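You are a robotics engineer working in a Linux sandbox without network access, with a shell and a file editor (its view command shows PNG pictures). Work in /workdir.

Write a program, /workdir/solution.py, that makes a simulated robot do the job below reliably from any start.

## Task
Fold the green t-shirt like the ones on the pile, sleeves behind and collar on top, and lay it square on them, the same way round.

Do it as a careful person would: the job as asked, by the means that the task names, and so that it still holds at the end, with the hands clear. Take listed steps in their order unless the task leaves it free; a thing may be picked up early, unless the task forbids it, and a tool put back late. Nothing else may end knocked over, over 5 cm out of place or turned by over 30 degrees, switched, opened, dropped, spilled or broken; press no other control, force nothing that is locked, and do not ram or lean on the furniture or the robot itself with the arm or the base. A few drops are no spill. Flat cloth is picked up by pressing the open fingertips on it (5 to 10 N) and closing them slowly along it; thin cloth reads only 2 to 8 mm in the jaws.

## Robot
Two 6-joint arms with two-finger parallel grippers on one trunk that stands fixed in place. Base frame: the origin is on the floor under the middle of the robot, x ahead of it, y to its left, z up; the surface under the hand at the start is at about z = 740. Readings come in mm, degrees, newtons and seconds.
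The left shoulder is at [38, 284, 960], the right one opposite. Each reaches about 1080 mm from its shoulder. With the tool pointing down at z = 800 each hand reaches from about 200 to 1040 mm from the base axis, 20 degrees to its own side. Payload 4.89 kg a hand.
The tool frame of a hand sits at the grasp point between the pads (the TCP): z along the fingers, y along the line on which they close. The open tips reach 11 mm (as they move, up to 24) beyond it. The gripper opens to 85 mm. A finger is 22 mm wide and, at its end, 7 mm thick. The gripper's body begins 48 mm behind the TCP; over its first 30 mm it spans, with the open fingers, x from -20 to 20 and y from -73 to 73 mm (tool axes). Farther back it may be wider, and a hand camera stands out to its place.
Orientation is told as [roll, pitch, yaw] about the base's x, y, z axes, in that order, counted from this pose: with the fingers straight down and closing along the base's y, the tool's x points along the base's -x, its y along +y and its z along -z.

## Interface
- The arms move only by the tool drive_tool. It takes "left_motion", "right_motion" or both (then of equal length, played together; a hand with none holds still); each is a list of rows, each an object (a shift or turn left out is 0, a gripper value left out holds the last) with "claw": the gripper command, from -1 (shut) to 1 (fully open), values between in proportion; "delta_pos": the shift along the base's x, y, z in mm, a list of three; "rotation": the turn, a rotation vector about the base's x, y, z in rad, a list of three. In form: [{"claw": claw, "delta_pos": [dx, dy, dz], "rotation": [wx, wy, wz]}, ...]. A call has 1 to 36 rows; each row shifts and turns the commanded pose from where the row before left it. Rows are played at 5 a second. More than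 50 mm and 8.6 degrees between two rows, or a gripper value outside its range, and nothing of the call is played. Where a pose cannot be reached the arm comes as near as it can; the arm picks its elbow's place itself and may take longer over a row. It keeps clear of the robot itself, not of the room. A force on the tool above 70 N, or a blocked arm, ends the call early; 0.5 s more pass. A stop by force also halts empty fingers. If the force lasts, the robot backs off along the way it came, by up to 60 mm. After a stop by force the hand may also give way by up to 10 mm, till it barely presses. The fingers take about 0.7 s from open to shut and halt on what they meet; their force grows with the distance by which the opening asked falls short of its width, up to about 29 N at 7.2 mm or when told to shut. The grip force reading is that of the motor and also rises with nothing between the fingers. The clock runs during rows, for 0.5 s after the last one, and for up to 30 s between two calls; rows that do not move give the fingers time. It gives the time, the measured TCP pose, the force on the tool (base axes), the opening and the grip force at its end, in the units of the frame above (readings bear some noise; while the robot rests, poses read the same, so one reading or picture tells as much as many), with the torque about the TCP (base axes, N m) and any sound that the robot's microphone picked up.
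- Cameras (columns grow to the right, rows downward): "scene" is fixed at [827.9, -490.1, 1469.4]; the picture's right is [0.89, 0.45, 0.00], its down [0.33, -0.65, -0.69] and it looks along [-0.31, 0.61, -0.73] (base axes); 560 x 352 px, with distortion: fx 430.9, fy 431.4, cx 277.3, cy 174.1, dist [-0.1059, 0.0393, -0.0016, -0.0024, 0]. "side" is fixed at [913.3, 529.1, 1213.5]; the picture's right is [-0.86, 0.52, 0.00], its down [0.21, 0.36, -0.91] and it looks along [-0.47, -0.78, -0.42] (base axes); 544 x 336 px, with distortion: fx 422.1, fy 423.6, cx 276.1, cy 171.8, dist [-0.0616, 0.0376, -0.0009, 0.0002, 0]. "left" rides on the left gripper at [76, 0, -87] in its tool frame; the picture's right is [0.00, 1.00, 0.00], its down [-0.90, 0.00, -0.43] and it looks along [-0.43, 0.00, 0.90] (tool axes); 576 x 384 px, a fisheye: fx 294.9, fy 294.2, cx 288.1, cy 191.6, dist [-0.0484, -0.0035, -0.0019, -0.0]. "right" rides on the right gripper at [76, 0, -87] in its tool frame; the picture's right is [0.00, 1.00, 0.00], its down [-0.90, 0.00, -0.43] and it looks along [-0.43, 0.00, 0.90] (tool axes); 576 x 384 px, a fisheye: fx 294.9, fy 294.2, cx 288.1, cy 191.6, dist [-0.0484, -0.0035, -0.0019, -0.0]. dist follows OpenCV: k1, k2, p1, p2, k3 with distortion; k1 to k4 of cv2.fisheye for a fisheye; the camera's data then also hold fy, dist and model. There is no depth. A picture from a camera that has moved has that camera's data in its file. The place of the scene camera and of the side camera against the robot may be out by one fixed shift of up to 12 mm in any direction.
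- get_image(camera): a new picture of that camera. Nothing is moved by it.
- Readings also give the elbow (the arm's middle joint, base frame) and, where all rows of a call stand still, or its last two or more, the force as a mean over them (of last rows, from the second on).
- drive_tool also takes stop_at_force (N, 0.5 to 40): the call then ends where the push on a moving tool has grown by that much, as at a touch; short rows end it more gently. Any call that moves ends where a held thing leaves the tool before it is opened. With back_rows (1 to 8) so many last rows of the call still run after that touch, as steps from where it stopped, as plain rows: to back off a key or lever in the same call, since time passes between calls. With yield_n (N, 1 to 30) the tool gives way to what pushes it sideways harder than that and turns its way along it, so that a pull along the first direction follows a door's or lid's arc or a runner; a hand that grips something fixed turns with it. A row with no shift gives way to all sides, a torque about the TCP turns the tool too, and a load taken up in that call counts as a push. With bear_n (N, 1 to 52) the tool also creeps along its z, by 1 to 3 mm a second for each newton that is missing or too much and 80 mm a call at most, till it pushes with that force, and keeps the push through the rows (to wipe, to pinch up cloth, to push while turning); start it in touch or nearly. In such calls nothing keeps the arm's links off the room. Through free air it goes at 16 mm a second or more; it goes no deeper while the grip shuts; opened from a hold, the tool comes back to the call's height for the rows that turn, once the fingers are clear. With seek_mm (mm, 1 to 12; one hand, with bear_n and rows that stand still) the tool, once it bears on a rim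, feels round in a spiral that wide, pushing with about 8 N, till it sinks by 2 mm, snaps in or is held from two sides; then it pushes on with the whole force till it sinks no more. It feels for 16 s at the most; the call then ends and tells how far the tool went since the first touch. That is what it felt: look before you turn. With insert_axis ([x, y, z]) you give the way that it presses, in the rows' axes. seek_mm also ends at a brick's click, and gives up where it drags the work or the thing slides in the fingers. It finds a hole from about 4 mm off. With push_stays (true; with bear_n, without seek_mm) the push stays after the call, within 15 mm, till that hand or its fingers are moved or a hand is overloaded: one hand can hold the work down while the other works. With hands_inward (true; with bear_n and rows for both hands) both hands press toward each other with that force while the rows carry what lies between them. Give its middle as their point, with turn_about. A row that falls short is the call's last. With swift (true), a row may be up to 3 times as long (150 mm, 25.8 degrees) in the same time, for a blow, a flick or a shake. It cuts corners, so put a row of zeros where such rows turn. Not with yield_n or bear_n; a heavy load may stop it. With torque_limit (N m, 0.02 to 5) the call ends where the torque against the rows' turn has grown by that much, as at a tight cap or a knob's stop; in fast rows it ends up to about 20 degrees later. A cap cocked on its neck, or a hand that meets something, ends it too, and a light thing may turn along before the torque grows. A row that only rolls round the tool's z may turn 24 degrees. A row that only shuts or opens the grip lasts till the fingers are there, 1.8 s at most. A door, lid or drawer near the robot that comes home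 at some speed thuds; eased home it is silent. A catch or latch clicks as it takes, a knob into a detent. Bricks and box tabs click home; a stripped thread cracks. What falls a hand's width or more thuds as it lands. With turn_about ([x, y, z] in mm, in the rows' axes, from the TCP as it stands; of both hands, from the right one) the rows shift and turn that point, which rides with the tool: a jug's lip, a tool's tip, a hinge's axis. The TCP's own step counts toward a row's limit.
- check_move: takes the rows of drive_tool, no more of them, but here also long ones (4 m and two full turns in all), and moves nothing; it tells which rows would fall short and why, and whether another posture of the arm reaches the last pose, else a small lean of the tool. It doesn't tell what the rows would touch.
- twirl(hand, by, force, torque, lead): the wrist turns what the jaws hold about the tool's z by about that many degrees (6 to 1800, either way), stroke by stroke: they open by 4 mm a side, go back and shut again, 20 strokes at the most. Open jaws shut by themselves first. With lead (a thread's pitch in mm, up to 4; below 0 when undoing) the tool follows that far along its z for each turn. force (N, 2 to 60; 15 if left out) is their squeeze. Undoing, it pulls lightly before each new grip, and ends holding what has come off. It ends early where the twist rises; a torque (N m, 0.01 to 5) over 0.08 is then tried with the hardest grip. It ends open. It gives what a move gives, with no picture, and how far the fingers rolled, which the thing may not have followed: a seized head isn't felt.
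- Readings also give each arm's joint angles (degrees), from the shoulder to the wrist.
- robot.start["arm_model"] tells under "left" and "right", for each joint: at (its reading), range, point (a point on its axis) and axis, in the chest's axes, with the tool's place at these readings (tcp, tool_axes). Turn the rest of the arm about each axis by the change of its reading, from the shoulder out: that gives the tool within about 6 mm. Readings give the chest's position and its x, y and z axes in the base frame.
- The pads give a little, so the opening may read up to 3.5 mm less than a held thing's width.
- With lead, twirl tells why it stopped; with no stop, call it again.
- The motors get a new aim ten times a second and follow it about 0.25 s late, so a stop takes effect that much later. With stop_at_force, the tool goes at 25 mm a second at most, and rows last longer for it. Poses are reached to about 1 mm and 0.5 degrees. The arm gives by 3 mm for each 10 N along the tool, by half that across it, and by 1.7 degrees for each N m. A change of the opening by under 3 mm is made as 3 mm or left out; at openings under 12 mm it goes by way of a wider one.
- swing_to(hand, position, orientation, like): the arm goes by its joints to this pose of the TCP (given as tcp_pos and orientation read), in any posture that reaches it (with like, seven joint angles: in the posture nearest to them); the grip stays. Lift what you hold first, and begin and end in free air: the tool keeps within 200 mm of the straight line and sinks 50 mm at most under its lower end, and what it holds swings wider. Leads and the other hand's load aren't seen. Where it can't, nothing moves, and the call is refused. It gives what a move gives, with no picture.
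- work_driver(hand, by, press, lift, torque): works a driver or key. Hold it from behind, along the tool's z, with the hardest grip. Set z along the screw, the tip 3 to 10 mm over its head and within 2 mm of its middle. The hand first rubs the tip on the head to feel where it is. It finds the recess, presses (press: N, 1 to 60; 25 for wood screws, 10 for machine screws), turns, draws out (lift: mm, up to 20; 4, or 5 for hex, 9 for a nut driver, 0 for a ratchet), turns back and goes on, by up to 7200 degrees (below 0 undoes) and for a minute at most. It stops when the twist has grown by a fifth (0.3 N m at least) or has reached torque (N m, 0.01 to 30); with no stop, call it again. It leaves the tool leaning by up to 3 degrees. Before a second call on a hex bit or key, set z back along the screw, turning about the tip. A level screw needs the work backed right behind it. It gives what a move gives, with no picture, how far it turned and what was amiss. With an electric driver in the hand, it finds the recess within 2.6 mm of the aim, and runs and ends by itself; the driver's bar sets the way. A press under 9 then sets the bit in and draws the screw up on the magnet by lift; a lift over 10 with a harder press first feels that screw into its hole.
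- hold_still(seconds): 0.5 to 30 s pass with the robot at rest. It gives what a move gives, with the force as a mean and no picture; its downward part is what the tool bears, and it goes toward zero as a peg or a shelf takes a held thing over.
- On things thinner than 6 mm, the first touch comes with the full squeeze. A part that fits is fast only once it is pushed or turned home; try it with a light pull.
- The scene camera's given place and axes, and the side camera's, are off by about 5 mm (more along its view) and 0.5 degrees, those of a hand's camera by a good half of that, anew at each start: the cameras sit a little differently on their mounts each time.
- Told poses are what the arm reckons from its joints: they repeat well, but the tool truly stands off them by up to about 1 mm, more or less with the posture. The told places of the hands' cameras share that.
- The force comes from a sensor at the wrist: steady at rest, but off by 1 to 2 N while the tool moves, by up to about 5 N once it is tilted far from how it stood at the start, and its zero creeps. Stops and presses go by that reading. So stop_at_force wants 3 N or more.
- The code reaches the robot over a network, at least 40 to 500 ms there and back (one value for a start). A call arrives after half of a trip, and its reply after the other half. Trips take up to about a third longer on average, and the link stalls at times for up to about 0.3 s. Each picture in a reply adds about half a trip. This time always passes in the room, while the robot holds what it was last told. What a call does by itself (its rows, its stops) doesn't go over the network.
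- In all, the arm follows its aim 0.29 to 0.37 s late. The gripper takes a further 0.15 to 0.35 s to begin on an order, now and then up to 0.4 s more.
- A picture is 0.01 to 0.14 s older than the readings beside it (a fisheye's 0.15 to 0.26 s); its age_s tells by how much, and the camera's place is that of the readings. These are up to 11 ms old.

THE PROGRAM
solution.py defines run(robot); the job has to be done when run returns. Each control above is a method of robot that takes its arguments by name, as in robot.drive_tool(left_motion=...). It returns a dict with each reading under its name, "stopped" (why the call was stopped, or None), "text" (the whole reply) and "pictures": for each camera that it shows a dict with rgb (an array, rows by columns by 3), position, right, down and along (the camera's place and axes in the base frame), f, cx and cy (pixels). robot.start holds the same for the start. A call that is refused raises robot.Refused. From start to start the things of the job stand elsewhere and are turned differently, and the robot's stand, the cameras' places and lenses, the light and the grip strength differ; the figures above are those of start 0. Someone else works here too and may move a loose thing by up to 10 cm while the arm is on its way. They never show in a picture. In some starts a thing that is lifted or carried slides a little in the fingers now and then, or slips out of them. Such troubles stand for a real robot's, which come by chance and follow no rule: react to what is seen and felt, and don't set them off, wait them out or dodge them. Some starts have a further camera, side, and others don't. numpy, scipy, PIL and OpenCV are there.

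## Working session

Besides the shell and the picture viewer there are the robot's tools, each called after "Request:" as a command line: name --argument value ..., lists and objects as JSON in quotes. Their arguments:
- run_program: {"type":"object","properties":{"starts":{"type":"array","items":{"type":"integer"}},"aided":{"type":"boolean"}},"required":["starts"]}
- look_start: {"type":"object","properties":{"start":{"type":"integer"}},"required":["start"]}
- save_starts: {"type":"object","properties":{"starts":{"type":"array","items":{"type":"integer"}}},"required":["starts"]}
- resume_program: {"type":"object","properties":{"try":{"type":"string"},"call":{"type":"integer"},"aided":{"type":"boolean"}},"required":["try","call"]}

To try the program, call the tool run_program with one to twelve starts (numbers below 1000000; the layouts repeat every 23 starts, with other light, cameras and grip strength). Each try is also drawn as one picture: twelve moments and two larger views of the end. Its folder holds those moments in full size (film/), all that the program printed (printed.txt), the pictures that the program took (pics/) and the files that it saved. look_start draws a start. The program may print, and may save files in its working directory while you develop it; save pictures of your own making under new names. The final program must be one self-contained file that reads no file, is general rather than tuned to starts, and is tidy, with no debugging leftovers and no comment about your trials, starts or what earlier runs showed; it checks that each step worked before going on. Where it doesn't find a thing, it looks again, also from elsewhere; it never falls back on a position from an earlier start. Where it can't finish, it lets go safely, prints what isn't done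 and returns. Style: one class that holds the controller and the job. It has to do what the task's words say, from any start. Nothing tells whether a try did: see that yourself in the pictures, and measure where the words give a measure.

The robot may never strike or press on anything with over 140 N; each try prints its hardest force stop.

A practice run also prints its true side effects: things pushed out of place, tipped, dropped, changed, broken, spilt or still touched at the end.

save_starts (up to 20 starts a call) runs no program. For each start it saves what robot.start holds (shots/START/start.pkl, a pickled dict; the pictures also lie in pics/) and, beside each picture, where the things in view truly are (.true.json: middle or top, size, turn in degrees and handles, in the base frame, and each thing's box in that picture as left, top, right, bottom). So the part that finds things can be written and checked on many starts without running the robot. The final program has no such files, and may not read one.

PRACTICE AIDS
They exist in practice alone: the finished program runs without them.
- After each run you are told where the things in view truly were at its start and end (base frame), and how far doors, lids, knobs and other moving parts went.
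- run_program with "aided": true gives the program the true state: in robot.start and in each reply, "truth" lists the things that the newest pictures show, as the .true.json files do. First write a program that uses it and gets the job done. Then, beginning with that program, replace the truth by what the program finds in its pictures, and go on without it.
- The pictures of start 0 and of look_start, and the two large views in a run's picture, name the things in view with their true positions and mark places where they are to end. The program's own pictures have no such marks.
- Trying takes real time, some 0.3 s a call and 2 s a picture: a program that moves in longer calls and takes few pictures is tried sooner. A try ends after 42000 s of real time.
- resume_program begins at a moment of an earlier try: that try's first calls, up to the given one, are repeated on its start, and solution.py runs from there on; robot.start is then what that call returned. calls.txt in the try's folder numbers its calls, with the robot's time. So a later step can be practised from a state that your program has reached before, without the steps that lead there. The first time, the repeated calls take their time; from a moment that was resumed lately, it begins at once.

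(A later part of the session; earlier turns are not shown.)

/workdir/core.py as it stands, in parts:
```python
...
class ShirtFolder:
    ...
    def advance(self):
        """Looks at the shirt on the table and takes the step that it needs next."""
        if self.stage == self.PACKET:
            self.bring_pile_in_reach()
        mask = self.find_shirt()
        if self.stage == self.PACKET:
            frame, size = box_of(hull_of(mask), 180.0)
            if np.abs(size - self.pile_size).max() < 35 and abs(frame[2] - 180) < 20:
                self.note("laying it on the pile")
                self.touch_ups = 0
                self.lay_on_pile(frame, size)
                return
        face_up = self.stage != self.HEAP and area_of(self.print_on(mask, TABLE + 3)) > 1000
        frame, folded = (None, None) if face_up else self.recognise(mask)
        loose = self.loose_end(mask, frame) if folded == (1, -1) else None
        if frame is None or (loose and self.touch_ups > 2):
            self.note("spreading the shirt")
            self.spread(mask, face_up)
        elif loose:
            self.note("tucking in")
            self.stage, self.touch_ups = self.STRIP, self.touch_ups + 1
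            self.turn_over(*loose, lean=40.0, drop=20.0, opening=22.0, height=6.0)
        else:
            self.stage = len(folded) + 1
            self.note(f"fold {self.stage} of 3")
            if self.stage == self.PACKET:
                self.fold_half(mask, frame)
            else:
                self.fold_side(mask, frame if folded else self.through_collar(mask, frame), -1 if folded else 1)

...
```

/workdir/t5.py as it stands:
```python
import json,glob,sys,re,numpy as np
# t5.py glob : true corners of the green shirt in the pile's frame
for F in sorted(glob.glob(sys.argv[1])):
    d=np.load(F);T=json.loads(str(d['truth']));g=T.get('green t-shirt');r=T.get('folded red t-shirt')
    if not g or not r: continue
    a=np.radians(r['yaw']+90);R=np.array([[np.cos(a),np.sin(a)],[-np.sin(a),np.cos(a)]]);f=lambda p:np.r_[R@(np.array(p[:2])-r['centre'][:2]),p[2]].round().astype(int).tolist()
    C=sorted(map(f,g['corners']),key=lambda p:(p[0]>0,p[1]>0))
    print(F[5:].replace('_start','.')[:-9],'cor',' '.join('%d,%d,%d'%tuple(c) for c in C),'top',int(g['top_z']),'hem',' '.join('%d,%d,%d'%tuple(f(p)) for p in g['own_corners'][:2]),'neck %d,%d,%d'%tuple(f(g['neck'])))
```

Request:
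run_program --starts '[209,210,212,213,214,215,219,220,223,226,227,228]' --aided true

```text
start 209: the program ran to its end; ended at 362 s after 199 calls; force stops 0; side effects: none; picture: runs/014_start209/film.png
truly, at the start (base frame, mm): green t-shirt middle [771.0, -96.0, 766.0], its own corners (two of the hem, then the upper outer ends) [[790.0, -100.0, 741.0], [748.0, -48.0, 741.0], [721.0, -15.0, 745.0], [847.0, -159.0, 741.0]], the middle of its top edge [755.0, 18.0, 741.0], 24% lying open; folded red t-shirt middle [764.0, -506.0, 771.0], turned -105.0 degrees; folded blue t-shirt middle [773.0, -506.0, 750.0], turned -107.0 degrees
truly, at the end (base frame, mm): green t-shirt middle [658.0, 0.0, 744.0], its own corners (two of the hem, then the upper outer ends) [[888.0, 144.0, 752.0], [869.0, -154.0, 742.0], [536.0, -231.0, 747.0], [580.0, 154.0, 745.0]], the middle of its top edge [461.0, 2.0, 742.0], 95% lying open
truly, parts that move: white cake box lid flap turns from 90 (shut) to 0 (open) degrees: 0 at the start, 0 to 0 on the way, 0 at the end; white cake box right lid wing turns from 90 (shut) to 0 (open) degrees: 0 at the start, 0 to 0 on the way, 0 at the end; white cake box lid turns from 90 (shut) to 0 (open) degrees: 0 at the start, 0 to 0 on the way, 0 at the end; white cake box left lid wing turns from 90 (shut) to 0 (open) degrees: 0 at the start, 0 to 0 on the way, 0 at the end
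not done: the shirt is not folded and on the pile

start 210: the program ran to its end; ended at 430 s after 181 calls; force stops 0; side effects: none; picture: runs/014_start210/film.png
truly, at the start (base frame, mm): green t-shirt middle [758.0, 242.0, 766.0], its own corners (two of the hem, then the upper outer ends) [[775.0, 236.0, 741.0], [740.0, 293.0, 741.0], [718.0, 328.0, 745.0], [825.0, 170.0, 741.0]], the middle of its top edge [755.0, 357.0, 741.0], 24% lying open; folded red t-shirt middle [804.0, -118.0, 771.0], turned -83.0 degrees; folded blue t-shirt middle [816.0, -109.0, 750.0], turned -86.0 degrees
truly, at the end (base frame, mm): green t-shirt middle [694.0, 203.0, 745.0], its own corners (two of the hem, then the upper outer ends) [[532.0, 414.0, 760.0], [823.0, 422.0, 745.0], [866.0, 105.0, 742.0], [543.0, 60.0, 756.0]], the middle of its top edge [706.0, 7.0, 742.0], 90% lying open; white cake box left lid wing middle [596.0, -522.0, 741.0], turned to 0.0 degrees (shut 90.0, open 0.0)
truly, parts that move: white cake box lid flap turns from 90 (shut) to 0 (open) degrees: 0 at the start, 0 to 0 on the way, 0 at the end; white cake box right lid wing turns from 90 (shut) to 0 (open) degrees: 0 at the start, 0 to 0 on the way, 0 at the end; white cake box lid turns from 90 (shut) to 0 (open) degrees: 0 at the start, 0 to 0 on the way, 0 at the end; white cake box left lid wing turns from 90 (shut) to 0 (open) degrees: 0 at the start, 0 to 0 on the way, 0 at the end
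not done: the shirt is not folded and on the pile

start 212: the program ran to its end; ended at 332 s after 176 calls; force stops 0; side effects: none; picture: runs/014_start212/film.png
truly, at the start (base frame, mm): green t-shirt middle [801.0, -78.0, 766.0], its own corners (two of the hem, then the upper outer ends) [[817.0, -88.0, 741.0], [795.0, -25.0, 741.0], [780.0, 14.0, 745.0], [852.0, -163.0, 741.0]], the middle of its top edge [822.0, 35.0, 741.0], 24% lying open; folded red t-shirt middle [750.0, -385.0, 771.0], turned -102.0 degrees; folded blue t-shirt middle [760.0, -386.0, 750.0], turned -105.0 degrees
truly, at the end (base frame, mm): green t-shirt middle [731.0, 10.0, 744.0], its own corners (two of the hem, then the upper outer ends) [[951.0, 162.0, 756.0], [953.0, -144.0, 748.0], [652.0, -158.0, 741.0], [618.0, 237.0, 745.0]], the middle of its top edge [532.0, 13.0, 749.0], 94% lying open
truly, parts that move: white cake box lid flap turns from 90 (shut) to 0 (open) degrees: 0 at the start, 0 to 0 on the way, 0 at the end; white cake box right lid wing turns from 90 (shut) to 0 (open) degrees: 0 at the start, 0 to 0 on the way, 0 at the end; white cake box lid turns from 90 (shut) to 0 (open) degrees: 0 at the start, 0 to 0 on the way, 0 at the end; white cake box left lid wing turns from 90 (shut) to 0 (open) degrees: 0 at the start, 0 to 0 on the way, 0 at the end
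not done: the shirt is not folded and on the pile

start 213: the program ran to its end; ended at 438 s after 188 calls; force stops 0; side effects: none; picture: runs/014_start213/film.png
truly, at the start (base frame, mm): green t-shirt middle [737.0, -37.0, 766.0], its own corners (two of the hem, then the upper outer ends) [[754.0, -45.0, 741.0], [722.0, 14.0, 741.0], [701.0, 51.0, 745.0], [801.0, -113.0, 741.0]], the middle of its top edge [740.0, 78.0, 741.0], 24% lying open; folded red t-shirt middle [808.0, -503.0, 771.0], turned -64.0 degrees; folded blue t-shirt middle [815.0, -497.0, 750.0], turned -67.0 degrees
truly, at the end (base frame, mm): green t-shirt middle [738.0, -17.0, 746.0], its own corners (two of the hem, then the upper outer ends) [[926.0, 131.0, 753.0], [918.0, -159.0, 754.0], [654.0, -207.0, 741.0], [615.0, 192.0, 743.0]], the middle of its top edge [538.0, -38.0, 744.0], 87% lying open
truly, parts that move: white cake box lid flap turns from 90 (shut) to 0 (open) degrees: 0 at the start, 0 to 0 on the way, 0 at the end; white cake box right lid wing turns from 90 (shut) to 0 (open) degrees: 0 at the start, 0 to 0 on the way, 0 at the end; white cake box lid turns from 90 (shut) to 0 (open) degrees: 0 at the start, 0 to 0 on the way, 0 at the end; white cake box left lid wing turns from 90 (shut) to 0 (open) degrees: 0 at the start, 0 to 0 on the way, 0 at the end; white cake box right back ear turns from 90 (shut) to 0 (open) degrees: 0 at the start, 0 to 0 on the way, 0 at the end; white cake box back wall turns from 90 (shut) to 0 (open) degrees: -0 at the start, -0 to -0 on the way, -0 at the end
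not done: the shirt is not folded and on the pile

start 214: the program ran to its end; ended at 447 s after 182 calls; force stops 0; side effects: none; picture: runs/014_start214/film.png
truly, at the start (base frame, mm): green t-shirt middle [780.0, -72.0, 766.0], its own corners (two of the hem, then the upper outer ends) [[794.0, -85.0, 741.0], [785.0, -18.0, 741.0], [779.0, 23.0, 745.0], [812.0, -165.0, 741.0]], the middle of its top edge [825.0, 34.0, 741.0], 24% lying open; folded red t-shirt middle [722.0, -379.0, 771.0], turned -101.0 degrees; folded blue t-shirt middle [732.0, -381.0, 750.0], turned -103.0 degrees
truly, at the end (base frame, mm): green t-shirt middle [746.0, 18.0, 747.0], its own corners (two of the hem, then the upper outer ends) [[537.0, -134.0, 742.0], [553.0, 139.0, 744.0], [797.0, 246.0, 748.0], [906.0, -126.0, 748.0]], the middle of its top edge [840.0, 39.0, 746.0], 78% lying open
truly, parts that move: white cake box lid flap turns from 90 (shut) to 0 (open) degrees: 0 at the start, 0 to 0 on the way, 0 at the end; white cake box left lid wing turns from 90 (shut) to 0 (open) degrees: 0 at the start, 0 to 0 on the way, 0 at the end; white cake box lid turns from 90 (shut) to 0 (open) degrees: 0 at the start, 0 to 0 on the way, 0 at the end; white cake box right lid wing turns from 90 (shut) to 0 (open) degrees: 0 at the start, 0 to 0 on the way, 0 at the end
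not done: the shirt is not folded and on the pile

start 215: the program ran to its end; ended at 346 s after 177 calls; force stops 0; side effects: none; picture: runs/014_start215/film.png
truly, at the start (base frame, mm): green t-shirt middle [707.0, 47.0, 766.0], its own corners (two of the hem, then the upper outer ends) [[721.0, 34.0, 741.0], [713.0, 101.0, 741.0], [707.0, 142.0, 745.0], [738.0, -46.0, 741.0]], the middle of its top edge [753.0, 153.0, 741.0], 24% lying open; folded red t-shirt middle [790.0, -412.0, 771.0], turned -77.0 degrees
truly, at the end (base frame, mm): green t-shirt middle [729.0, 7.0, 744.0], its own corners (two of the hem, then the upper outer ends) [[949.0, 160.0, 760.0], [956.0, -150.0, 754.0], [664.0, -171.0, 747.0], [611.0, 234.0, 743.0]], the middle of its top edge [524.0, 0.0, 745.0], 94% lying open
truly, parts that move: white cake box lid flap turns from 90 (shut) to 0 (open) degrees: 0 at the start, 0 to 0 on the way, 0 at the end; white cake box lid turns from 90 (shut) to 0 (open) degrees: 0 at the start, 0 to 0 on the way, 0 at the end; white cake box right lid wing turns from 90 (shut) to 0 (open) degrees: 0 at the start, 0 to 0 on the way, 0 at the end; white cake box left lid wing turns from 90 (shut) to 0 (open) degrees: 0 at the start, 0 to 0 on the way, 0 at the end; white cake box right back ear turns from 90 (shut) to 0 (open) degrees: 0 at the start, 0 to 0 on the way, 0 at the end; white cake box back wall turns from 90 (shut) to 0 (open) degrees: -0 at the start, -0 to -0 on the way, -0 at the end; white cake box left back ear turns from 90 (shut) to 0 (open) degrees: 0 at the start, 0 to 0 on the way, 0 at the end
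not done: the shirt is not folded and on the pile

start 219: the program ran to its end; ended at 386 s after 178 calls; force stops 0; side effects: none; picture: runs/014_start219/film.png
truly, at the start (base frame, mm): green t-shirt middle [823.0, -26.0, 766.0], its own corners (two of the hem, then the upper outer ends) [[839.0, -37.0, 741.0], [820.0, 27.0, 741.0], [807.0, 68.0, 745.0], [869.0, -113.0, 741.0]], the middle of its top edge [851.0, 86.0, 741.0], 24% lying open; folded red t-shirt middle [822.0, -338.0, 771.0], turned -116.0 degrees; folded blue t-shirt middle [831.0, -334.0, 750.0], turned -119.0 degrees
truly, at the end (base frame, mm): green t-shirt middle [740.0, 118.0, 744.0], its own corners (two of the hem, then the upper outer ends) [[956.0, 270.0, 755.0], [967.0, -30.0, 752.0], [666.0, -49.0, 741.0], [637.0, 329.0, 756.0]], the middle of its top edge [537.0, 104.0, 742.0], 93% lying open
truly, parts that move: white cake box lid flap turns from 90 (shut) to 0 (open) degrees: 0 at the start, 0 to 0 on the way, 0 at the end; white cake box right lid wing turns from 90 (shut) to 0 (open) degrees: 0 at the start, 0 to 0 on the way, 0 at the end; white cake box lid turns from 90 (shut) to 0 (open) degrees: 0 at the start, 0 to 0 on the way, 0 at the end
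not done: the shirt is not folded and on the pile

start 220: the program ran to its end; ended at 428 s after 219 calls; force stops 0; side effects: none; picture: runs/014_start220/film.png
truly, at the start (base frame, mm): green t-shirt middle [746.0, -29.0, 766.0], its own corners (two of the hem, then the upper outer ends) [[765.0, -33.0, 741.0], [723.0, 19.0, 741.0], [697.0, 52.0, 745.0], [822.0, -93.0, 741.0]], the middle of its top edge [730.0, 85.0, 741.0], 24% lying open; folded red t-shirt middle [721.0, -354.0, 771.0], turned -115.0 degrees; folded blue t-shirt middle [730.0, -350.0, 750.0], turned -117.0 degrees
truly, at the end (base frame, mm): green t-shirt middle [623.0, 29.0, 744.0], its own corners (two of the hem, then the upper outer ends) [[843.0, 194.0, 755.0], [842.0, -108.0, 744.0], [543.0, -148.0, 741.0], [525.0, 254.0, 753.0]], the middle of its top edge [427.0, 18.0, 742.0], 92% lying open
truly, parts that move: white cake box lid flap turns from 90 (shut) to 0 (open) degrees: 0 at the start, 0 to 0 on the way, 0 at the end
not done: the shirt is not folded and on the pile

start 223: the program ran to its end; ended at 386 s after 183 calls; force stops 0; side effects: none; picture: runs/014_start223/film.png
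truly, at the start (base frame, mm): green t-shirt middle [744.0, -60.0, 766.0], its own corners (two of the hem, then the upper outer ends) [[762.0, -65.0, 741.0], [722.0, -11.0, 741.0], [697.0, 23.0, 745.0], [817.0, -126.0, 741.0]], the middle of its top edge [731.0, 54.0, 741.0], 24% lying open; folded red t-shirt middle [613.0, -366.0, 771.0], turned -107.0 degrees; folded blue t-shirt middle [623.0, -365.0, 750.0], turned -110.0 degrees
truly, at the end (base frame, mm): green t-shirt middle [624.0, 26.0, 745.0], its own corners (two of the hem, then the upper outer ends) [[844.0, 172.0, 750.0], [845.0, -115.0, 744.0], [557.0, -132.0, 741.0], [545.0, 202.0, 741.0]], the middle of its top edge [417.0, 13.0, 742.0], 90% lying open; folded red t-shirt middle [613.0, -367.0, 771.0], turned -107.0 degrees; folded blue t-shirt middle [623.0, -365.0, 750.0], turned -110.0 degrees
truly, parts that move: white cake box lid flap turns from 90 (shut) to 0 (open) degrees: 0 at the start, 0 to 0 on the way, 0 at the end; white cake box left lid wing turns from 90 (shut) to 0 (open) degrees: 0 at the start, 0 to 0 on the way, 0 at the end; white cake box lid turns from 90 (shut) to 0 (open) degrees: 0 at the start, 0 to 0 on the way, 0 at the end; white cake box right lid wing turns from 90 (shut) to 0 (open) degrees: 0 at the start, 0 to 0 on the way, 0 at the end
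not done: the shirt is not folded and on the pile

start 226: the program ran to its end; ended at 457 s after 241 calls; force stops 0; side effects: none; picture: runs/014_start226/film.png
truly, at the start (base frame, mm): green t-shirt middle [720.0, 63.0, 766.0], its own corners (two of the hem, then the upper outer ends) [[739.0, 60.0, 741.0], [694.0, 109.0, 741.0], [665.0, 140.0, 745.0], [800.0, 5.0, 741.0]], the middle of its top edge [696.0, 175.0, 741.0], 24% lying open; folded red t-shirt middle [730.0, -425.0, 771.0], turned -87.0 degrees; folded blue t-shirt middle [741.0, -419.0, 750.0], turned -90.0 degrees
truly, at the end (base frame, mm): green t-shirt middle [628.0, -3.0, 745.0], its own corners (two of the hem, then the upper outer ends) [[846.0, -160.0, 742.0], [843.0, 156.0, 741.0], [560.0, 195.0, 741.0], [554.0, -164.0, 741.0]], the middle of its top edge [429.0, -8.0, 742.0], 93% lying open
truly, parts that move: white cake box lid flap turns from 90 (shut) to 0 (open) degrees: 0 at the start, 0 to 0 on the way, 0 at the end; white cake box right lid wing turns from 90 (shut) to 0 (open) degrees: 0 at the start, 0 to 0 on the way, 0 at the end; white cake box lid turns from 90 (shut) to 0 (open) degrees: 0 at the start, 0 to 0 on the way, 0 at the end; white cake box left lid wing turns from 90 (shut) to 0 (open) degrees: 0 at the start, 0 to 0 on the way, 0 at the end; white cake box right back ear turns from 90 (shut) to 0 (open) degrees: 0 at the start, 0 to 0 on the way, 0 at the end; white cake box back wall turns from 90 (shut) to 0 (open) degrees: -0 at the start, -0 to -0 on the way, -0 at the end; white cake box left back ear turns from 90 (shut) to 0 (open) degrees: 0 at the start, 0 to 0 on the way, 0 at the end
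not done: the shirt is not folded and on the pile

start 227: the program ran to its end; ended at 305 s after 161 calls; force stops 0; side effects: none; picture: runs/014_start227/film.png
truly, at the start (base frame, mm): green t-shirt middle [583.0, 400.0, 766.0], its own corners (two of the hem, then the upper outer ends) [[599.0, 388.0, 741.0], [582.0, 453.0, 741.0], [571.0, 494.0, 745.0], [626.0, 310.0, 741.0]], the middle of its top edge [615.0, 510.0, 741.0], 24% lying open; folded red t-shirt middle [590.0, 20.0, 771.0], turned -75.0 degrees; folded blue t-shirt middle [599.0, 33.0, 750.0], turned -78.0 degrees
truly, at the end (base frame, mm): green t-shirt middle [570.0, 343.0, 744.0], its own corners (two of the hem, then the upper outer ends) [[783.0, 489.0, 752.0], [784.0, 215.0, 766.0], [504.0, 176.0, 741.0], [448.0, 567.0, 746.0]], the middle of its top edge [366.0, 328.0, 742.0], 93% lying open; white cake box left lid wing middle [396.0, -422.0, 741.0], turned to 0.0 degrees (shut 90.0, open 0.0); white cake box lid middle [507.0, -425.0, 741.0], turned to 0.0 degrees (shut 90.0, open 0.0); white cake box left back ear middle [387.0, -546.0, 741.0], turned to 0.0 degrees (shut 90.0, open 0.0); white cake box back wall middle [507.0, -546.0, 741.0], turned to -0.0 degrees (shut 90.0, open 0.0); white cake box lid flap middle [507.0, -309.0, 741.0], turned to 0.0 degrees (shut 90.0, open 0.0); white cake box right lid wing middle [618.0, -422.0, 741.0], turned to 0.0 degrees (shut 90.0, open 0.0); white cake box right back ear middle [627.0, -546.0, 741.0], turned to 0.0 degrees (shut 90.0, open 0.0)
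truly, parts that move: white cake box lid flap turns from 90 (shut) to 0 (open) degrees: 0 at the start, 0 to 0 on the way, 0 at the end; white cake box left lid wing turns from 90 (shut) to 0 (open) degrees: 0 at the start, 0 to 0 on the way, 0 at the end; white cake box lid turns from 90 (shut) to 0 (open) degrees: 0 at the start, 0 to 0 on the way, 0 at the end; white cake box left back ear turns from 90 (shut) to 0 (open) degrees: 0 at the start, 0 to 0 on the way, 0 at the end; white cake box back wall turns from 90 (shut) to 0 (open) degrees: -0 at the start, -0 to -0 on the way, -0 at the end; white cake box right lid wing turns from 90 (shut) to 0 (open) degrees: 0 at the start, 0 to 0 on the way, 0 at the end; white cake box right back ear turns from 90 (shut) to 0 (open) degrees: 0 at the start, 0 to 0 on the way, 0 at the end
not done: the shirt is not folded and on the pile

start 228: the program ran to its end; ended at 294 s after 154 calls; force stops 0; side effects: none; picture: runs/014_start228/film.png
truly, at the start (base frame, mm): green t-shirt middle [517.0, -80.0, 766.0], its own corners (two of the hem, then the upper outer ends) [[534.0, -88.0, 741.0], [502.0, -29.0, 741.0], [482.0, 8.0, 745.0], [580.0, -156.0, 741.0]], the middle of its top edge [521.0, 35.0, 741.0], 24% lying open; folded red t-shirt middle [546.0, -320.0, 771.0], turned -84.0 degrees; folded blue t-shirt middle [558.0, -312.0, 750.0], turned -87.0 degrees
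truly, at the end (base frame, mm): green t-shirt middle [563.0, 26.0, 745.0], its own corners (two of the hem, then the upper outer ends) [[791.0, 168.0, 756.0], [785.0, -140.0, 744.0], [477.0, -114.0, 741.0], [455.0, 220.0, 751.0]], the middle of its top edge [362.0, 24.0, 743.0], 91% lying open; folded red t-shirt middle [546.0, -320.0, 771.0], turned -84.0 degrees; folded blue t-shirt middle [558.0, -312.0, 750.0], turned -87.0 degrees
truly, parts that move: white cake box lid flap turns from 90 (shut) to 0 (open) degrees: 0 at the start, 0 to 0 on the way, 0 at the end; white cake box right lid wing turns from 90 (shut) to 0 (open) degrees: 0 at the start, 0 to 0 on the way, 0 at the end; white cake box lid turns from 90 (shut) to 0 (open) degrees: 0 at the start, 0 to 0 on the way, 0 at the end
not done: the shirt is not folded and on the pile
```

```bash
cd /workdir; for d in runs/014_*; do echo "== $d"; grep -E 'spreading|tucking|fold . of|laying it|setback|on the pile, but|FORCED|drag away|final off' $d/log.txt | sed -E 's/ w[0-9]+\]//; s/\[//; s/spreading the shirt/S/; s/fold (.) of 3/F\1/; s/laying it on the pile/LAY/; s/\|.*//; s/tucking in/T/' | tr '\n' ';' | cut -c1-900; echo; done
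```

```text
== runs/014_start209
14s S;47s S;78s F1;98s F2;119s F3;161s LAY;199s final off [-14.  -1.] turn -1.0 size [221. 187.] faults [0.68 0.1  0.2  0.35 0.45 0.61 0.27 0.  ] ;199s FORCED redo;199s on the pile, but something sticks out;199s drag away;229s S;270s S;304s S;339s setback: STOPFLAT;

== runs/014_start210
15s S;33s setback: a hand did not get where it was sent;44s S;85s S;122s S;163s S;199s S;233s S;275s S;320s S;355s S;390s S;

== runs/014_start212
15s S;57s S;88s F1;108s F2;129s F3;173s LAY;211s final off [-4.  2.] turn 4.9 size [238. 193.] faults [0.38 0.49 0.48 0.37 0.84 0.83 0.06 0.  ] ;211s FORCED redo;211s on the pile, but something sticks out;211s drag away;242s S;278s S;309s setback: STOPFLAT;

== runs/014_start213
18s S;60s S;96s F1;119s F2;141s F3;192s LAY;237s final off [-4. -1.] turn -3.6 size [230. 189.] faults [0.23 0.36 0.15 0.48 0.59 0.19 0.18 0.  ] ;237s FORCED redo;237s on the pile, but something sticks out;237s drag away;273s S;322s S;370s S;406s setback: STOPFLAT;

== runs/014_start214
18s S;60s S;99s F1;122s F2;149s F3;185s LAY;234s final off [ 0. -4.] turn -2.8 size [231. 191.] faults [0.28 0.28 0.22 0.25 0.32 0.33 0.42 0.  ] ;234s FORCED redo;234s on the pile, but something sticks out;234s drag away;270s S;314s S;360s S;403s S;

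== runs/014_start215
15s S;54s S;87s F1;108s F2;130s F3;175s LAY;216s final off [-2. -2.] turn -0.4 size [225. 188.] faults [0.16 0.04 0.12 0.31 0.42 0.49 0.13 0.  ] ;216s FORCED redo;216s on the pile, but something sticks out;216s drag away;247s S;284s S;318s setback: STOPFLAT;

== runs/014_start219
18s S;58s S;94s F1;116s F2;141s F3;167s setback: a hand did not get where it was sent;195s LAY;236s final off [-0. -5.] turn 1.1 size [233. 198.] faults [0.45 0.11 0.52 0.3  0.48 0.38 0.45 0.  ] ;236s FORCED redo;236s on the pile, but something sticks out;236s drag away;272s S;321s S;356s setback: STOPFLAT;

== runs/014_start220
16s S;52s S;83s F1;103s F2;123s F3;165s LAY;205s final off [-4. -6.] turn -0.7 size [234. 193.] faults [0.4  0.07 0.3  0.55 0.62 0.36 0.07 0.  ] ;205s FORCED redo;205s on the pile, but something sticks out;205s drag away;236s S;276s S;311s S;345s S;375s S;406s setback: STOPFLAT;

== runs/014_start223
16s S;52s S;86s F1;108s F2;129s F3;160s LAY;203s final off [-4. -8.] turn -1.1 size [224. 184.] faults [0.36 0.11 0.11 0.33 0.37 0.27 0.02 0.  ] ;203s FORCED redo;203s on the pile, but something sticks out;203s drag away;235s S;274s S;309s S;345s S;380s setback: STOPFLAT;

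== runs/014_start226
13s S;47s S;79s F1;97s F2;116s T;133s F3;174s LAY;213s final off [ 3. -1.] turn -2.6 size [220. 184.] faults [0.26 0.26 0.26 0.35 0.41 0.43 0.28 0.  ] ;213s FORCED redo;213s on the pile, but something sticks out;213s drag away;242s S;275s S;308s S;340s S;371s S;405s S;

== runs/014_start227
14s S;56s S;88s F1;109s F2;128s setback: the cloth is not where it was seen;133s F3;149s setback: a hand did not get where it was sent;150s setback: a move ended early (stopped in row 1 (left hand): the arm was blocked (arm near the other arm); the commanded pose is now the measured one);151s setback: a move ended early (stopped in row 1 (left hand): the arm was blocked (arm near the other arm); the commanded pose is now the measured one);163s LAY;196s final off [-7. 10.] turn 0.8 size [245. 191.] faults [0.66 0.08 0.73 0.45 0.74 0.32 0.03 0.  ] ;196s FORCED redo;196s on the pile, but something sticks out;196s drag away;226s S;266s S;299s setback: STOPFLAT;

== runs/014_start228
15s S;48s S;81s F1;102s F2;122s F3;151s LAY;186s final off [-5.  2.] turn -0.0 size [225. 190.] faults [0.24 0.   0.25 0.35 0.58 0.34 0.04 0.  ] ;186s FORCED redo;186s on the pile, but something sticks out;186s drag away;217s S;254s S;289s setback: STOPFLAT;
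```

```bash
cd /workdir; python3 t5.py 'runs/014_*/v*done.npz'; ls runs/014_*/v*done.npz
```

```text
014.209/v07 cor -114,-81,813 -120,79,801 84,-92,792 75,100,793 top 819 hem 80,48,793 63,-62,786 neck 92,5,783
014.212/v07 cor -117,-88,796 -95,82,794 95,-102,785 96,122,792 top 819 hem 98,93,782 56,-53,790 neck 111,-17,783
014.213/v07 cor -110,-81,810 -114,87,796 91,-100,787 90,78,788 top 819 hem 52,45,793 46,-69,796 neck 97,-5,783
014.214/v07 cor -108,-88,813 -107,87,803 98,-103,802 108,89,791 top 818 hem 62,26,792 34,-77,793 neck 108,-5,783
014.215/v07 cor -103,-86,798 -100,86,797 98,-99,788 92,93,784 top 820 hem 70,47,786 46,-66,791 neck 107,-2,783
014.219/v07 cor -104,-92,796 -110,82,802 104,-100,778 98,97,782 top 817 hem 63,49,784 35,-83,783 neck 116,14,783
014.220/v07 cor -114,-86,803 -116,73,810 99,-93,793 86,90,793 top 816 hem 62,51,791 60,-83,790 neck 97,3,783
014.223/v07 cor -109,-87,802 -112,75,803 96,-102,784 94,80,793 top 817 hem 55,32,799 66,-76,784 neck 101,-5,783
014.226/v08 cor -102,-80,800 -95,89,804 94,-94,789 101,85,788 top 820 hem 88,51,783 49,-35,791 neck 107,0,783
014.227/v07 cor -123,-82,801 -125,81,805 91,-83,782 79,96,787 top 821 hem 35,64,795 20,-51,787 neck 105,14,783
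014.228/v07 cor -112,-92,805 -114,80,799 98,-94,792 87,85,783 top 816 hem 64,49,787 57,-49,795 neck 99,0,783
runs/014_start209/v07_done.npz
runs/014_start212/v07_done.npz
runs/014_start213/v07_done.npz
runs/014_start214/v07_done.npz
runs/014_start215/v07_done.npz
runs/014_start219/v07_done.npz
runs/014_start220/v07_done.npz
runs/014_start223/v07_done.npz
runs/014_start226/v08_done.npz
runs/014_start227/v07_done.npz
runs/014_start228/v07_done.npz
```

```bash
cd /workdir; cat view.py | head -30; python3 view.py tmp/a.png 4 400 190 runs/014_*/v*done.npz; cut -c1-260 runs/014_start210/log.txt | head -70; cat runs/014_start210/tb.txt | tail -30 | cut -c1-400
```

```text
import sys,json,numpy as np,cv2
# view.py out cols size half files...
out,cols,size,half=sys.argv[1],int(sys.argv[2]),int(sys.argv[3]),int(sys.argv[4]);ims=[]
for f in sys.argv[5:]:
    d=np.load(f);m=d['mask'];im=d['im'][...,::-1].copy();r,c=np.nonzero(m);cr,cc=(r.min()+r.max())/2,(c.min()+c.max())/2
    k=size/half # px per cell
    M=np.array([[-k,0,size/2+k*cc],[0,-k,size/2+k*cr]]);o=cv2.warpAffine(im,M,(size,size),flags=cv2.INTER_CUBIC)
    g=np.median(im[m],0).max();o=cv2.convertScaleAbs(o,alpha=min(2.2,165/g))
    px=lambda p:tuple(int(v) for v in M@[(p[1]+900)/2,(p[0]-100)/2,1])
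    T=json.loads(str(d['truth'])).get('green t-shirt')
    if T:
        for p,col in zip(T['own_corners']+[T['neck']],[(0,0,255),(255,0,255),(255,0,0),(255,255,0),(0,0,0)]): cv2.circle(o,px(p),3,col,1)
    for p in d['pts']: cv2.drawMarker(o,px(p),(0,255,255),0,7,1)
    cv2.putText(o,f.split('/')[-2].replace('_start','.')+' '+f.split('/')[-1][:-4],(3,12),0,.42,(255,0,0),1);ims.append(o)
while len(ims)%cols: ims.append(np.zeros_like(ims[0]))
cv2.imwrite(out,np.vstack([np.hstack(ims[i:i+cols]) for i in range(0,len(ims),cols)]),[1,90])
[0s w0] VAR {}
[11s w43] pile [ 803. -116.    7.] [218. 176.] top 785 table 494 1176 684 | red [804.0, -118.0] -83.0 blue [816.0, -109.0] -86.0
[15s w58] spreading the shirt
[15s w60] view 1 u area 32 top 813.0 open 0.24
[15s w60] hem False chord 232
[15s w66] plan {'left': [[720, 356, 740, -58, 0, 0], [735, 199, 1111, -149, 0, 0], [832, 404, 751, -180, 0, 22]], 'right': [[844, 160, 740, -78, 10, -47], [556, 94, 1111, -169, 0, 0], [536, 404, 751, -200, -8, -8]]}
[28s w305] pinched l 3.6 z740 r 4.0 z750
[33s w659] setback: a hand did not get where it was sent
[35s w897] let go l 3.6 r 4.0 
[44s w1168] nofit stage 0 [949. -19. 162.] mis [292. 255.  36.]
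[44s w1168] spreading the shirt
[44s w1169] view 2 u area 32 top 823.0 open 0.22
[44s w1169] hem False chord 249
[44s w1174] plan {'left': [[764, 244, 740, 39, 0, 0], [727, 142, 1111, 10, 0, 0], [832, 404, 751, 0, 0, 0]], 'right': [[572, 86, 740, 39, 0, 0], [507, 104, 1111, 10, 0, 0], [536, 404, 751, 0, -8, -8]]}
[60s w1424] pinched l 2.9 z738 r 3.2 z744
[78s w2231] let go l 2.9 r 3.2 
[81s w2411] lay (array([684., 404.,  90.]), False) face_up False
[85s w2516] nofit stage 0 [891. 273. 194.] mis [ 72. 142.  84.]
[85s w2516] spreading the shirt
[85s w2517] view 3 u area 72 top 783.0 open 0.5
[85s w2517] hem False chord 308
[85s w2520] plan {'left': [[880, 274, 740, 23, 0, 0], [764, 148, 1111, 6, 0, 0], [832, 404, 751, 0, 0, 0]], 'right': [[596, 154, 740, 23, 0, 0], [505, 122, 1111, 6, 0, 0], [536, 404, 751, 0, -8, -8]]}
[100s w2728] pinched l 6.5 z740 r 3.6 z742
[116s w3392] let go l 2.9 r 3.6 
[119s w3469] lay (array([684., 404.,  90.]), False) face_up False
[122s w3489] nofit stage 0 [881. 279. 192.] mis [19. 54. 24.]
[122s w3489] spreading the shirt
[122s w3489] view 4 u area 128 top 766.0 open 0.88
[122s w3489] hem True chord 229
[122s w3496] plan {'left': [[532, 412, 740, 84, 0, 0], [675, 193, 1111, 21, 0, 0], [832, 404, 751, 0, 0, 0]], 'right': [[508, 184, 740, 84, 0, 0], [485, 120, 1111, 21, 8, -8], [536, 404, 751, 0, -8, -8]]}
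[140s w3648] pinched l 2.0 z742 r 5.6 z744
[156s w4744] let go l 2.0 r 2.9 
[160s w4821] lay (array([684., 404.,  90.]), True) face_up False
[163s w4835] nofit stage 0 [897. 255. 190.] mis [95. 40. 25.]
[163s w4835] spreading the shirt
[163s w4836] view 5 u area 111 top 772.0 open 0.76
[163s w4836] hem False chord 280
[163s w4838] plan {'left': [[846, 114, 740, 9, 0, 0], [754, 110, 1111, 2, 0, 0], [832, 404, 751, 0, 0, 0]], 'right': [[570, 68, 740, 9, 0, 0], [500, 99, 1111, 2, 0, 0], [536, 404, 751, 0, -8, -8]]}
[178s w4967] pinched l 3.2 z741 r 3.2 z742
[192s w5548] let go l 3.2 r 3.2 
[195s w5647] lay (array([684., 404.,  90.]), False) face_up False
[199s w5665] spreading the shirt
[199s w5666] view 6 u area 123 top 770.0 open 0.84
[199s w5666] hem True chord 252
[199s w5666] plan {'left': [[598, 48, 740, 13, -10, -2], [581, 279, 1145, -64, 0, 0], [926, 358, 752, -90, 0, 0]], 'right': [[844, 104, 740, 13, -10, -2], [680, 74, 1145, -64, -12, 0], [926, 62, 752, -90, -22, 0]]}
[211s w5861] pinched l 5.9 z744 r 4.9 z743
[226s w6362] let go l 5.6 r 4.0 
[230s w6448] lay (array([925.52417412, 210.        ,   0.        ]), True) face_up True
[233s w6466] nofit stage 0 [947. 232. 178.] mis [ 2. 17. 28.]
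[233s w6466] spreading the shirt
[233s w6467] view 7 u area 117 top 771.0 open 0.8
[233s w6467] hem False chord 262
[233s w6474] plan {'left': [[556, 290, 740, 105, 0, 0], [704, 175, 1111, 26, 0, 0], [832, 404, 751, 0, 0, 0]], 'right': [[622, 36, 740, 105, 0, 0], [491, 70, 1111, 26, 0, 0], [536, 404, 751, 0, -8, -8]]}
[252s w6605] pinched l 2.3 z741 r 3.2 z742
[268s w7338] let go l 2.3 r 2.9 
[272s w7419] lay (array([684., 404.,  90.]), False) face_up False
[275s w7435] nofit stage 0 [924. 333. 201.] mis [66. 42. 37.]
[275s w7435] spreading the shirt
[275s w7435] view 8 u area 122 top 766.0 open 0.83
[275s w7435] hem True chord 242
[275s w7437] plan {'left': [[756, 8, 740, -25, 0, 0], [664, 268, 1145, 61, 0, 0], [926, 358, 752, 90, 0, 0]], 'right': [[536, 110, 740, -25, 0, 0], [559, 77, 1145, 61, 0, 0], [926, 62, 752, 90, -22, 0]]}
[295s w7611] pinched l 5.2 z741 r 2.0 z742
[313s w8548] let go l 2.9 r 2.0 
[316s w8773] lay (array([925.52417412, 210.        ,   0.        ]), True) face_up False
[320s w8860] nofit stage 0 [958. 182. 174.] mis [ 7. 21. 17.]
[320s w8860] spreading the shirt
[320s w8861] view 9 u area 125 top 770.0 open 0.86
[320s w8861] hem False chord 339
[320s w8862] plan {'left': [[928, 40, 740, -5, -10, 1], [774, 92, 1111, -1, 0, 0], [832, 404, 751, 0, 0, 0]], 'right': [[590, 68, 740, -5, 0, 0], [505, 98, 1111, -1, 0, 0], [536, 404, 751, 0, -8, -8]]}
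[334s w9032] pinched l 3.6 z743 r 2.9 z742
    self.move({hand: track[1:-2] for hand, track in plan.items()}, rest=3)
    ~~~~~~~~~^^^^^^^^^^^^^^^^^^^^^^^^^^^^^^^^^^^^^^^^^^^^^^^^^^^^^^^^^^^^^
  File "solution.py", line 1190, in move
    super().move(*a,**k)
    ~~~~~~~~~~~~^^^^^^^^
  File "solution.py", line 350, in move
    raise Setback("a hand did not get where it was sent")
<run_path>.Setback: a hand did not get where it was sent
t: 32.7
left_tcp_pos: [737.1, 242.8, 1088.3]
left_orientation: [-0.2, 0.0, -131.5]
left_wrist_force: [-0.5, 0.2, -0.1]
left_ft_torque: [0.0, -0.06, 0.05]
left_finger_gap: 3.6
left_grasp_force: 38.1
left_joint angles: [3.6, 27.4, 0.0, 63.5, 90.8, 90.1, -127.9]
left_elbow: [255.0, 400.9, 1337.0]
right_tcp_pos: [617.2, 88.8, 1080.7]
right_orientation: [-14.8, -3.7, -148.1]
right_wrist_force: [-0.4, 0.6, 0.6]
right_ft_torque: [-0.09, -0.07, 0.08]
right_finger_gap: 4.0
right_grasp_force: 37.0
right_joint angles: [27.5, 37.4, 0.0, 49.0, 81.5, 75.6, 175.4]
right_elbow: [286.0, -295.1, 1298.0]
right hand out of reach, approached as far as the arm can: row 17 (row 17: joint 6 at its end (1 is at the shoulder); short by 9.0 mm and 3.0 degrees)
left joints allow a turn about the tool's z of: [40.0, -300.0]
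right joints allow a turn about the tool's z of: [0.0, -350.0]
chest position: [-0.0, 0.2, 960.1]
chest axes: [[1.0, -0.0001, 0.0], [0.0001, 1.0, 0.0], [0.0, 0.0, 1.0]]
```

View /workdir/tmp/a.png

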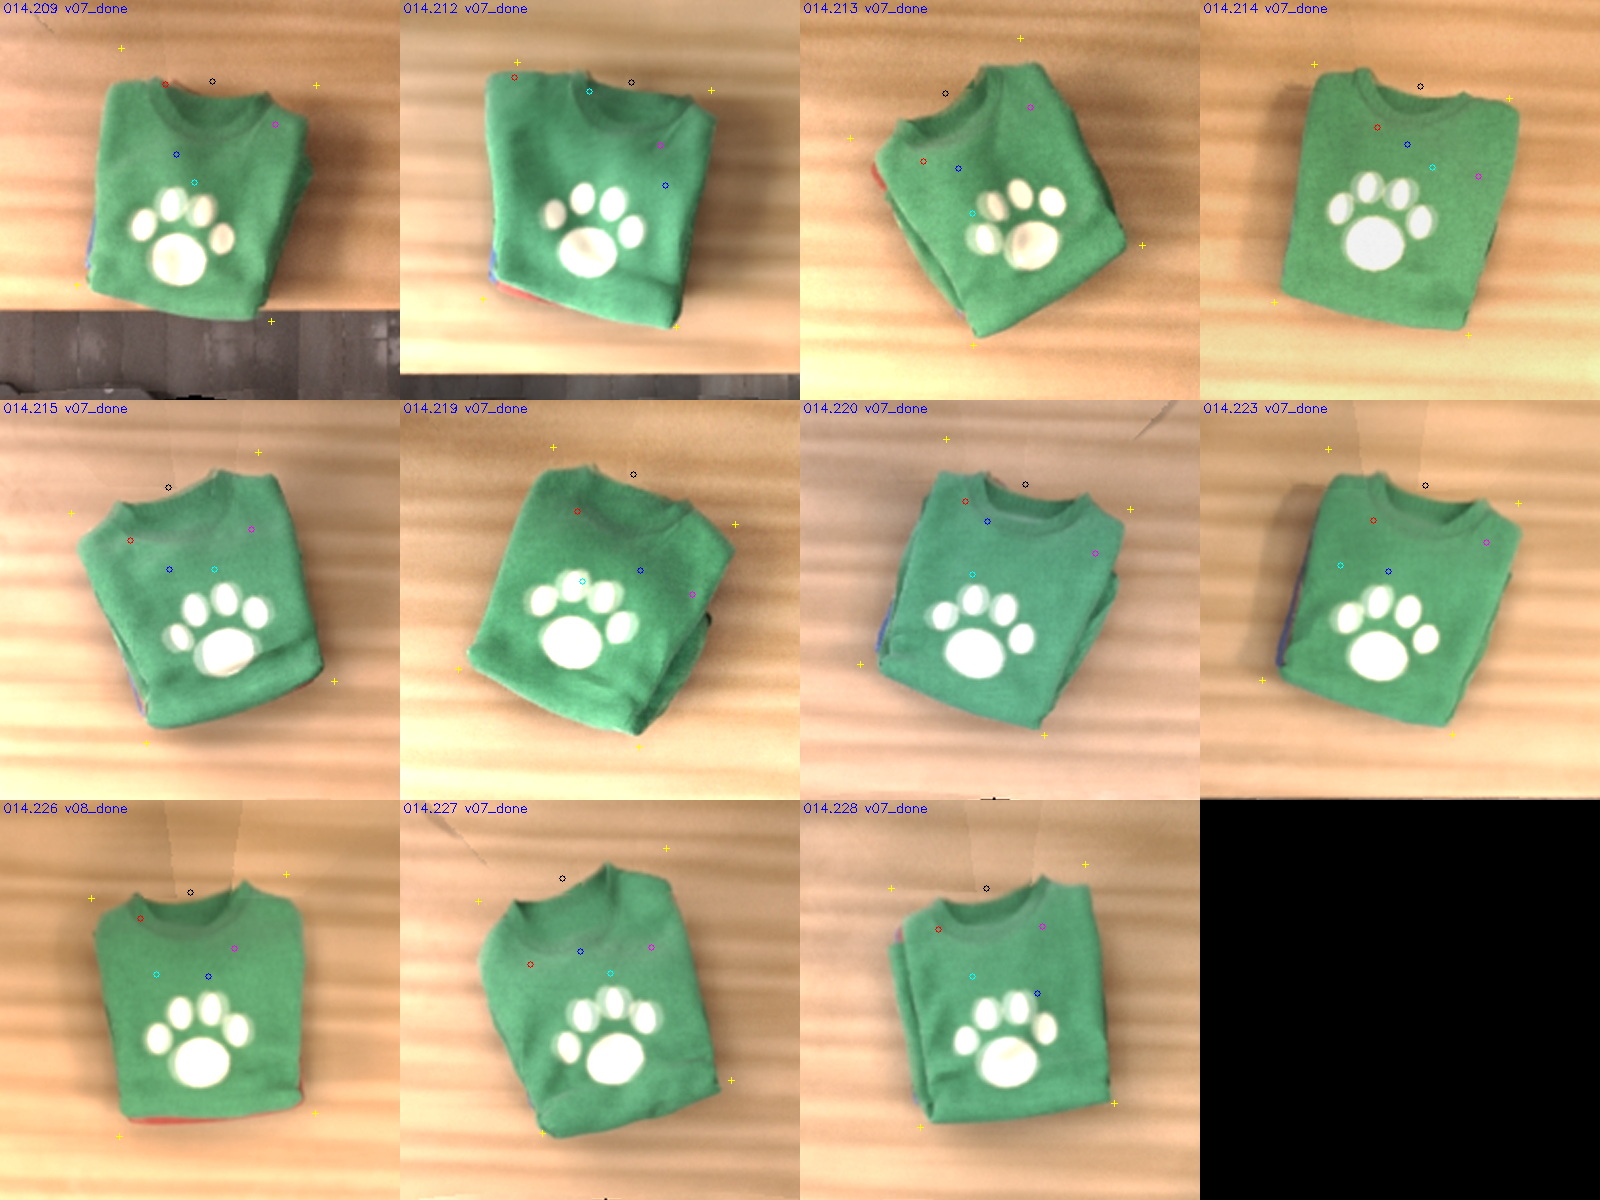

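```bash
cd /workdir; python3 view.py tmp/a.png 6 300 340 runs/014_start210/v*_u.npz runs/014_start226/v09_u.npz runs/014_start226/v1*_u.npz runs/014_start214/v0[89]_u.npz runs/014_start214/v1*_u.npz runs/014_start220/v0[89]_u.npz runs/014_start220/v1[012]_u.npz; for s in 226 214 220 223 213; do echo == $s; awk '/drag away/{f=1} f' runs/014_start$s/log.txt | grep -E 'nofit|hem |lay \(|fit ' | sed -E 's/ w[0-9]+\]//; s/array//; s/ +/ /g' | cut -c1-80; done
```

```text
== 226
[242s hem False chord 340
[272s lay (([586., 324., 90.]), False) face_up True
[275s nofit stage 0 [795. 188. 193.] mis [117. 135. 91.]
[275s hem False chord 317
[305s lay (([586., 244., 90.]), False) face_up False
[308s nofit stage 0 [806. 108. 186.] mis [59. 34. 36.]
[308s hem False chord 270
[336s lay (([586., 324., 90.]), False) face_up False
[340s nofit stage 0 [808. 201. 189.] mis [88. 49. 14.]
[340s hem True chord 271
[367s lay (([828.6923334, 0. , 0. ]), True) face_up False
[371s hem False chord 274
[402s lay (([586., 324., 90.]), False) face_up True
[405s nofit stage 0 [797. 210. 192.] mis [87. 52. 12.]
[405s hem True chord 272
[435s lay (([828.6923334, 0. , 0. ]), True) face_up False
== 214
[270s nofit stage 0 [985. 2. 182.] mis [285. 222. 7.]
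[270s hem False chord 320
[310s lay (([631.2, 228. , 90. ]), False) face_up False
[314s hem False chord 249
[356s lay (([631.2, 228. , 90. ]), False) face_up True
[360s nofit stage 0 [886. 161. 203.] mis [125. 46. 35.]
[360s hem False chord 262
[400s lay (([631.2, 228. , 90. ]), False) face_up False
[403s hem True chord 263
[441s lay (([874.91337718, 0. , 0. ]), True) face_up True
== 220
[236s nofit stage 0 [905. -5. 172.] mis [290. 213. 13.]
[236s hem False chord 324
[273s lay (([588., 254., 90.]), False) face_up False
[276s hem False chord 254
[308s lay (([588., 254., 90.]), False) face_up True
[311s nofit stage 0 [814. 118. 186.] mis [109. 44. 22.]
[311s hem False chord 263
[341s lay (([588., 254., 90.]), False) face_up False
[345s hem False chord 280
[371s lay (([588., 254., 90.]), False) face_up True
[375s nofit stage 0 [799. 138. 195.] mis [97. 37. 20.]
[375s hem True chord 269
[403s lay (([832.54118561, 35. , 0. ]), True) face_up False
[406s fit [841. 27. 182.] mis [2. 6. 4.]
== 223
[235s nofit stage 0 [707. 89. 196.] mis [ 39. 67. 193.]
[235s hem False chord 394
[271s lay (([828.92432101, 25. , 0. ]), False) face_up False
[274s hem True chord 285
[306s lay (([828.92432101, 25. , 0. ]), True) face_up True
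[309s nofit stage 0 [856. 31. 182.] mis [ 4. 7. 22.]
[309s hem False chord 277
[342s lay (([586., 314., 90.]), False) face_up False
[345s nofit stage 0 [802. 205. 195.] mis [89. 43. 10.]
[345s hem True chord 288
[377s lay (([828.92432101, 25. , 0. ]), True) face_up False
[380s fit [842. 36. 183.] mis [ 6. 10. 17.]
== 213
[273s hem False chord 340
[318s lay (([672., 220., 90.]), False) face_up True
[322s hem False chord 250
[366s lay (([672., 220., 90.]), False) face_up True
[370s hem True chord 290
[403s lay (([915.15753243, 0. , 0. ]), True) face_up True
[406s fit [953. -6. 183.] mis [15. 8. 7.]
```

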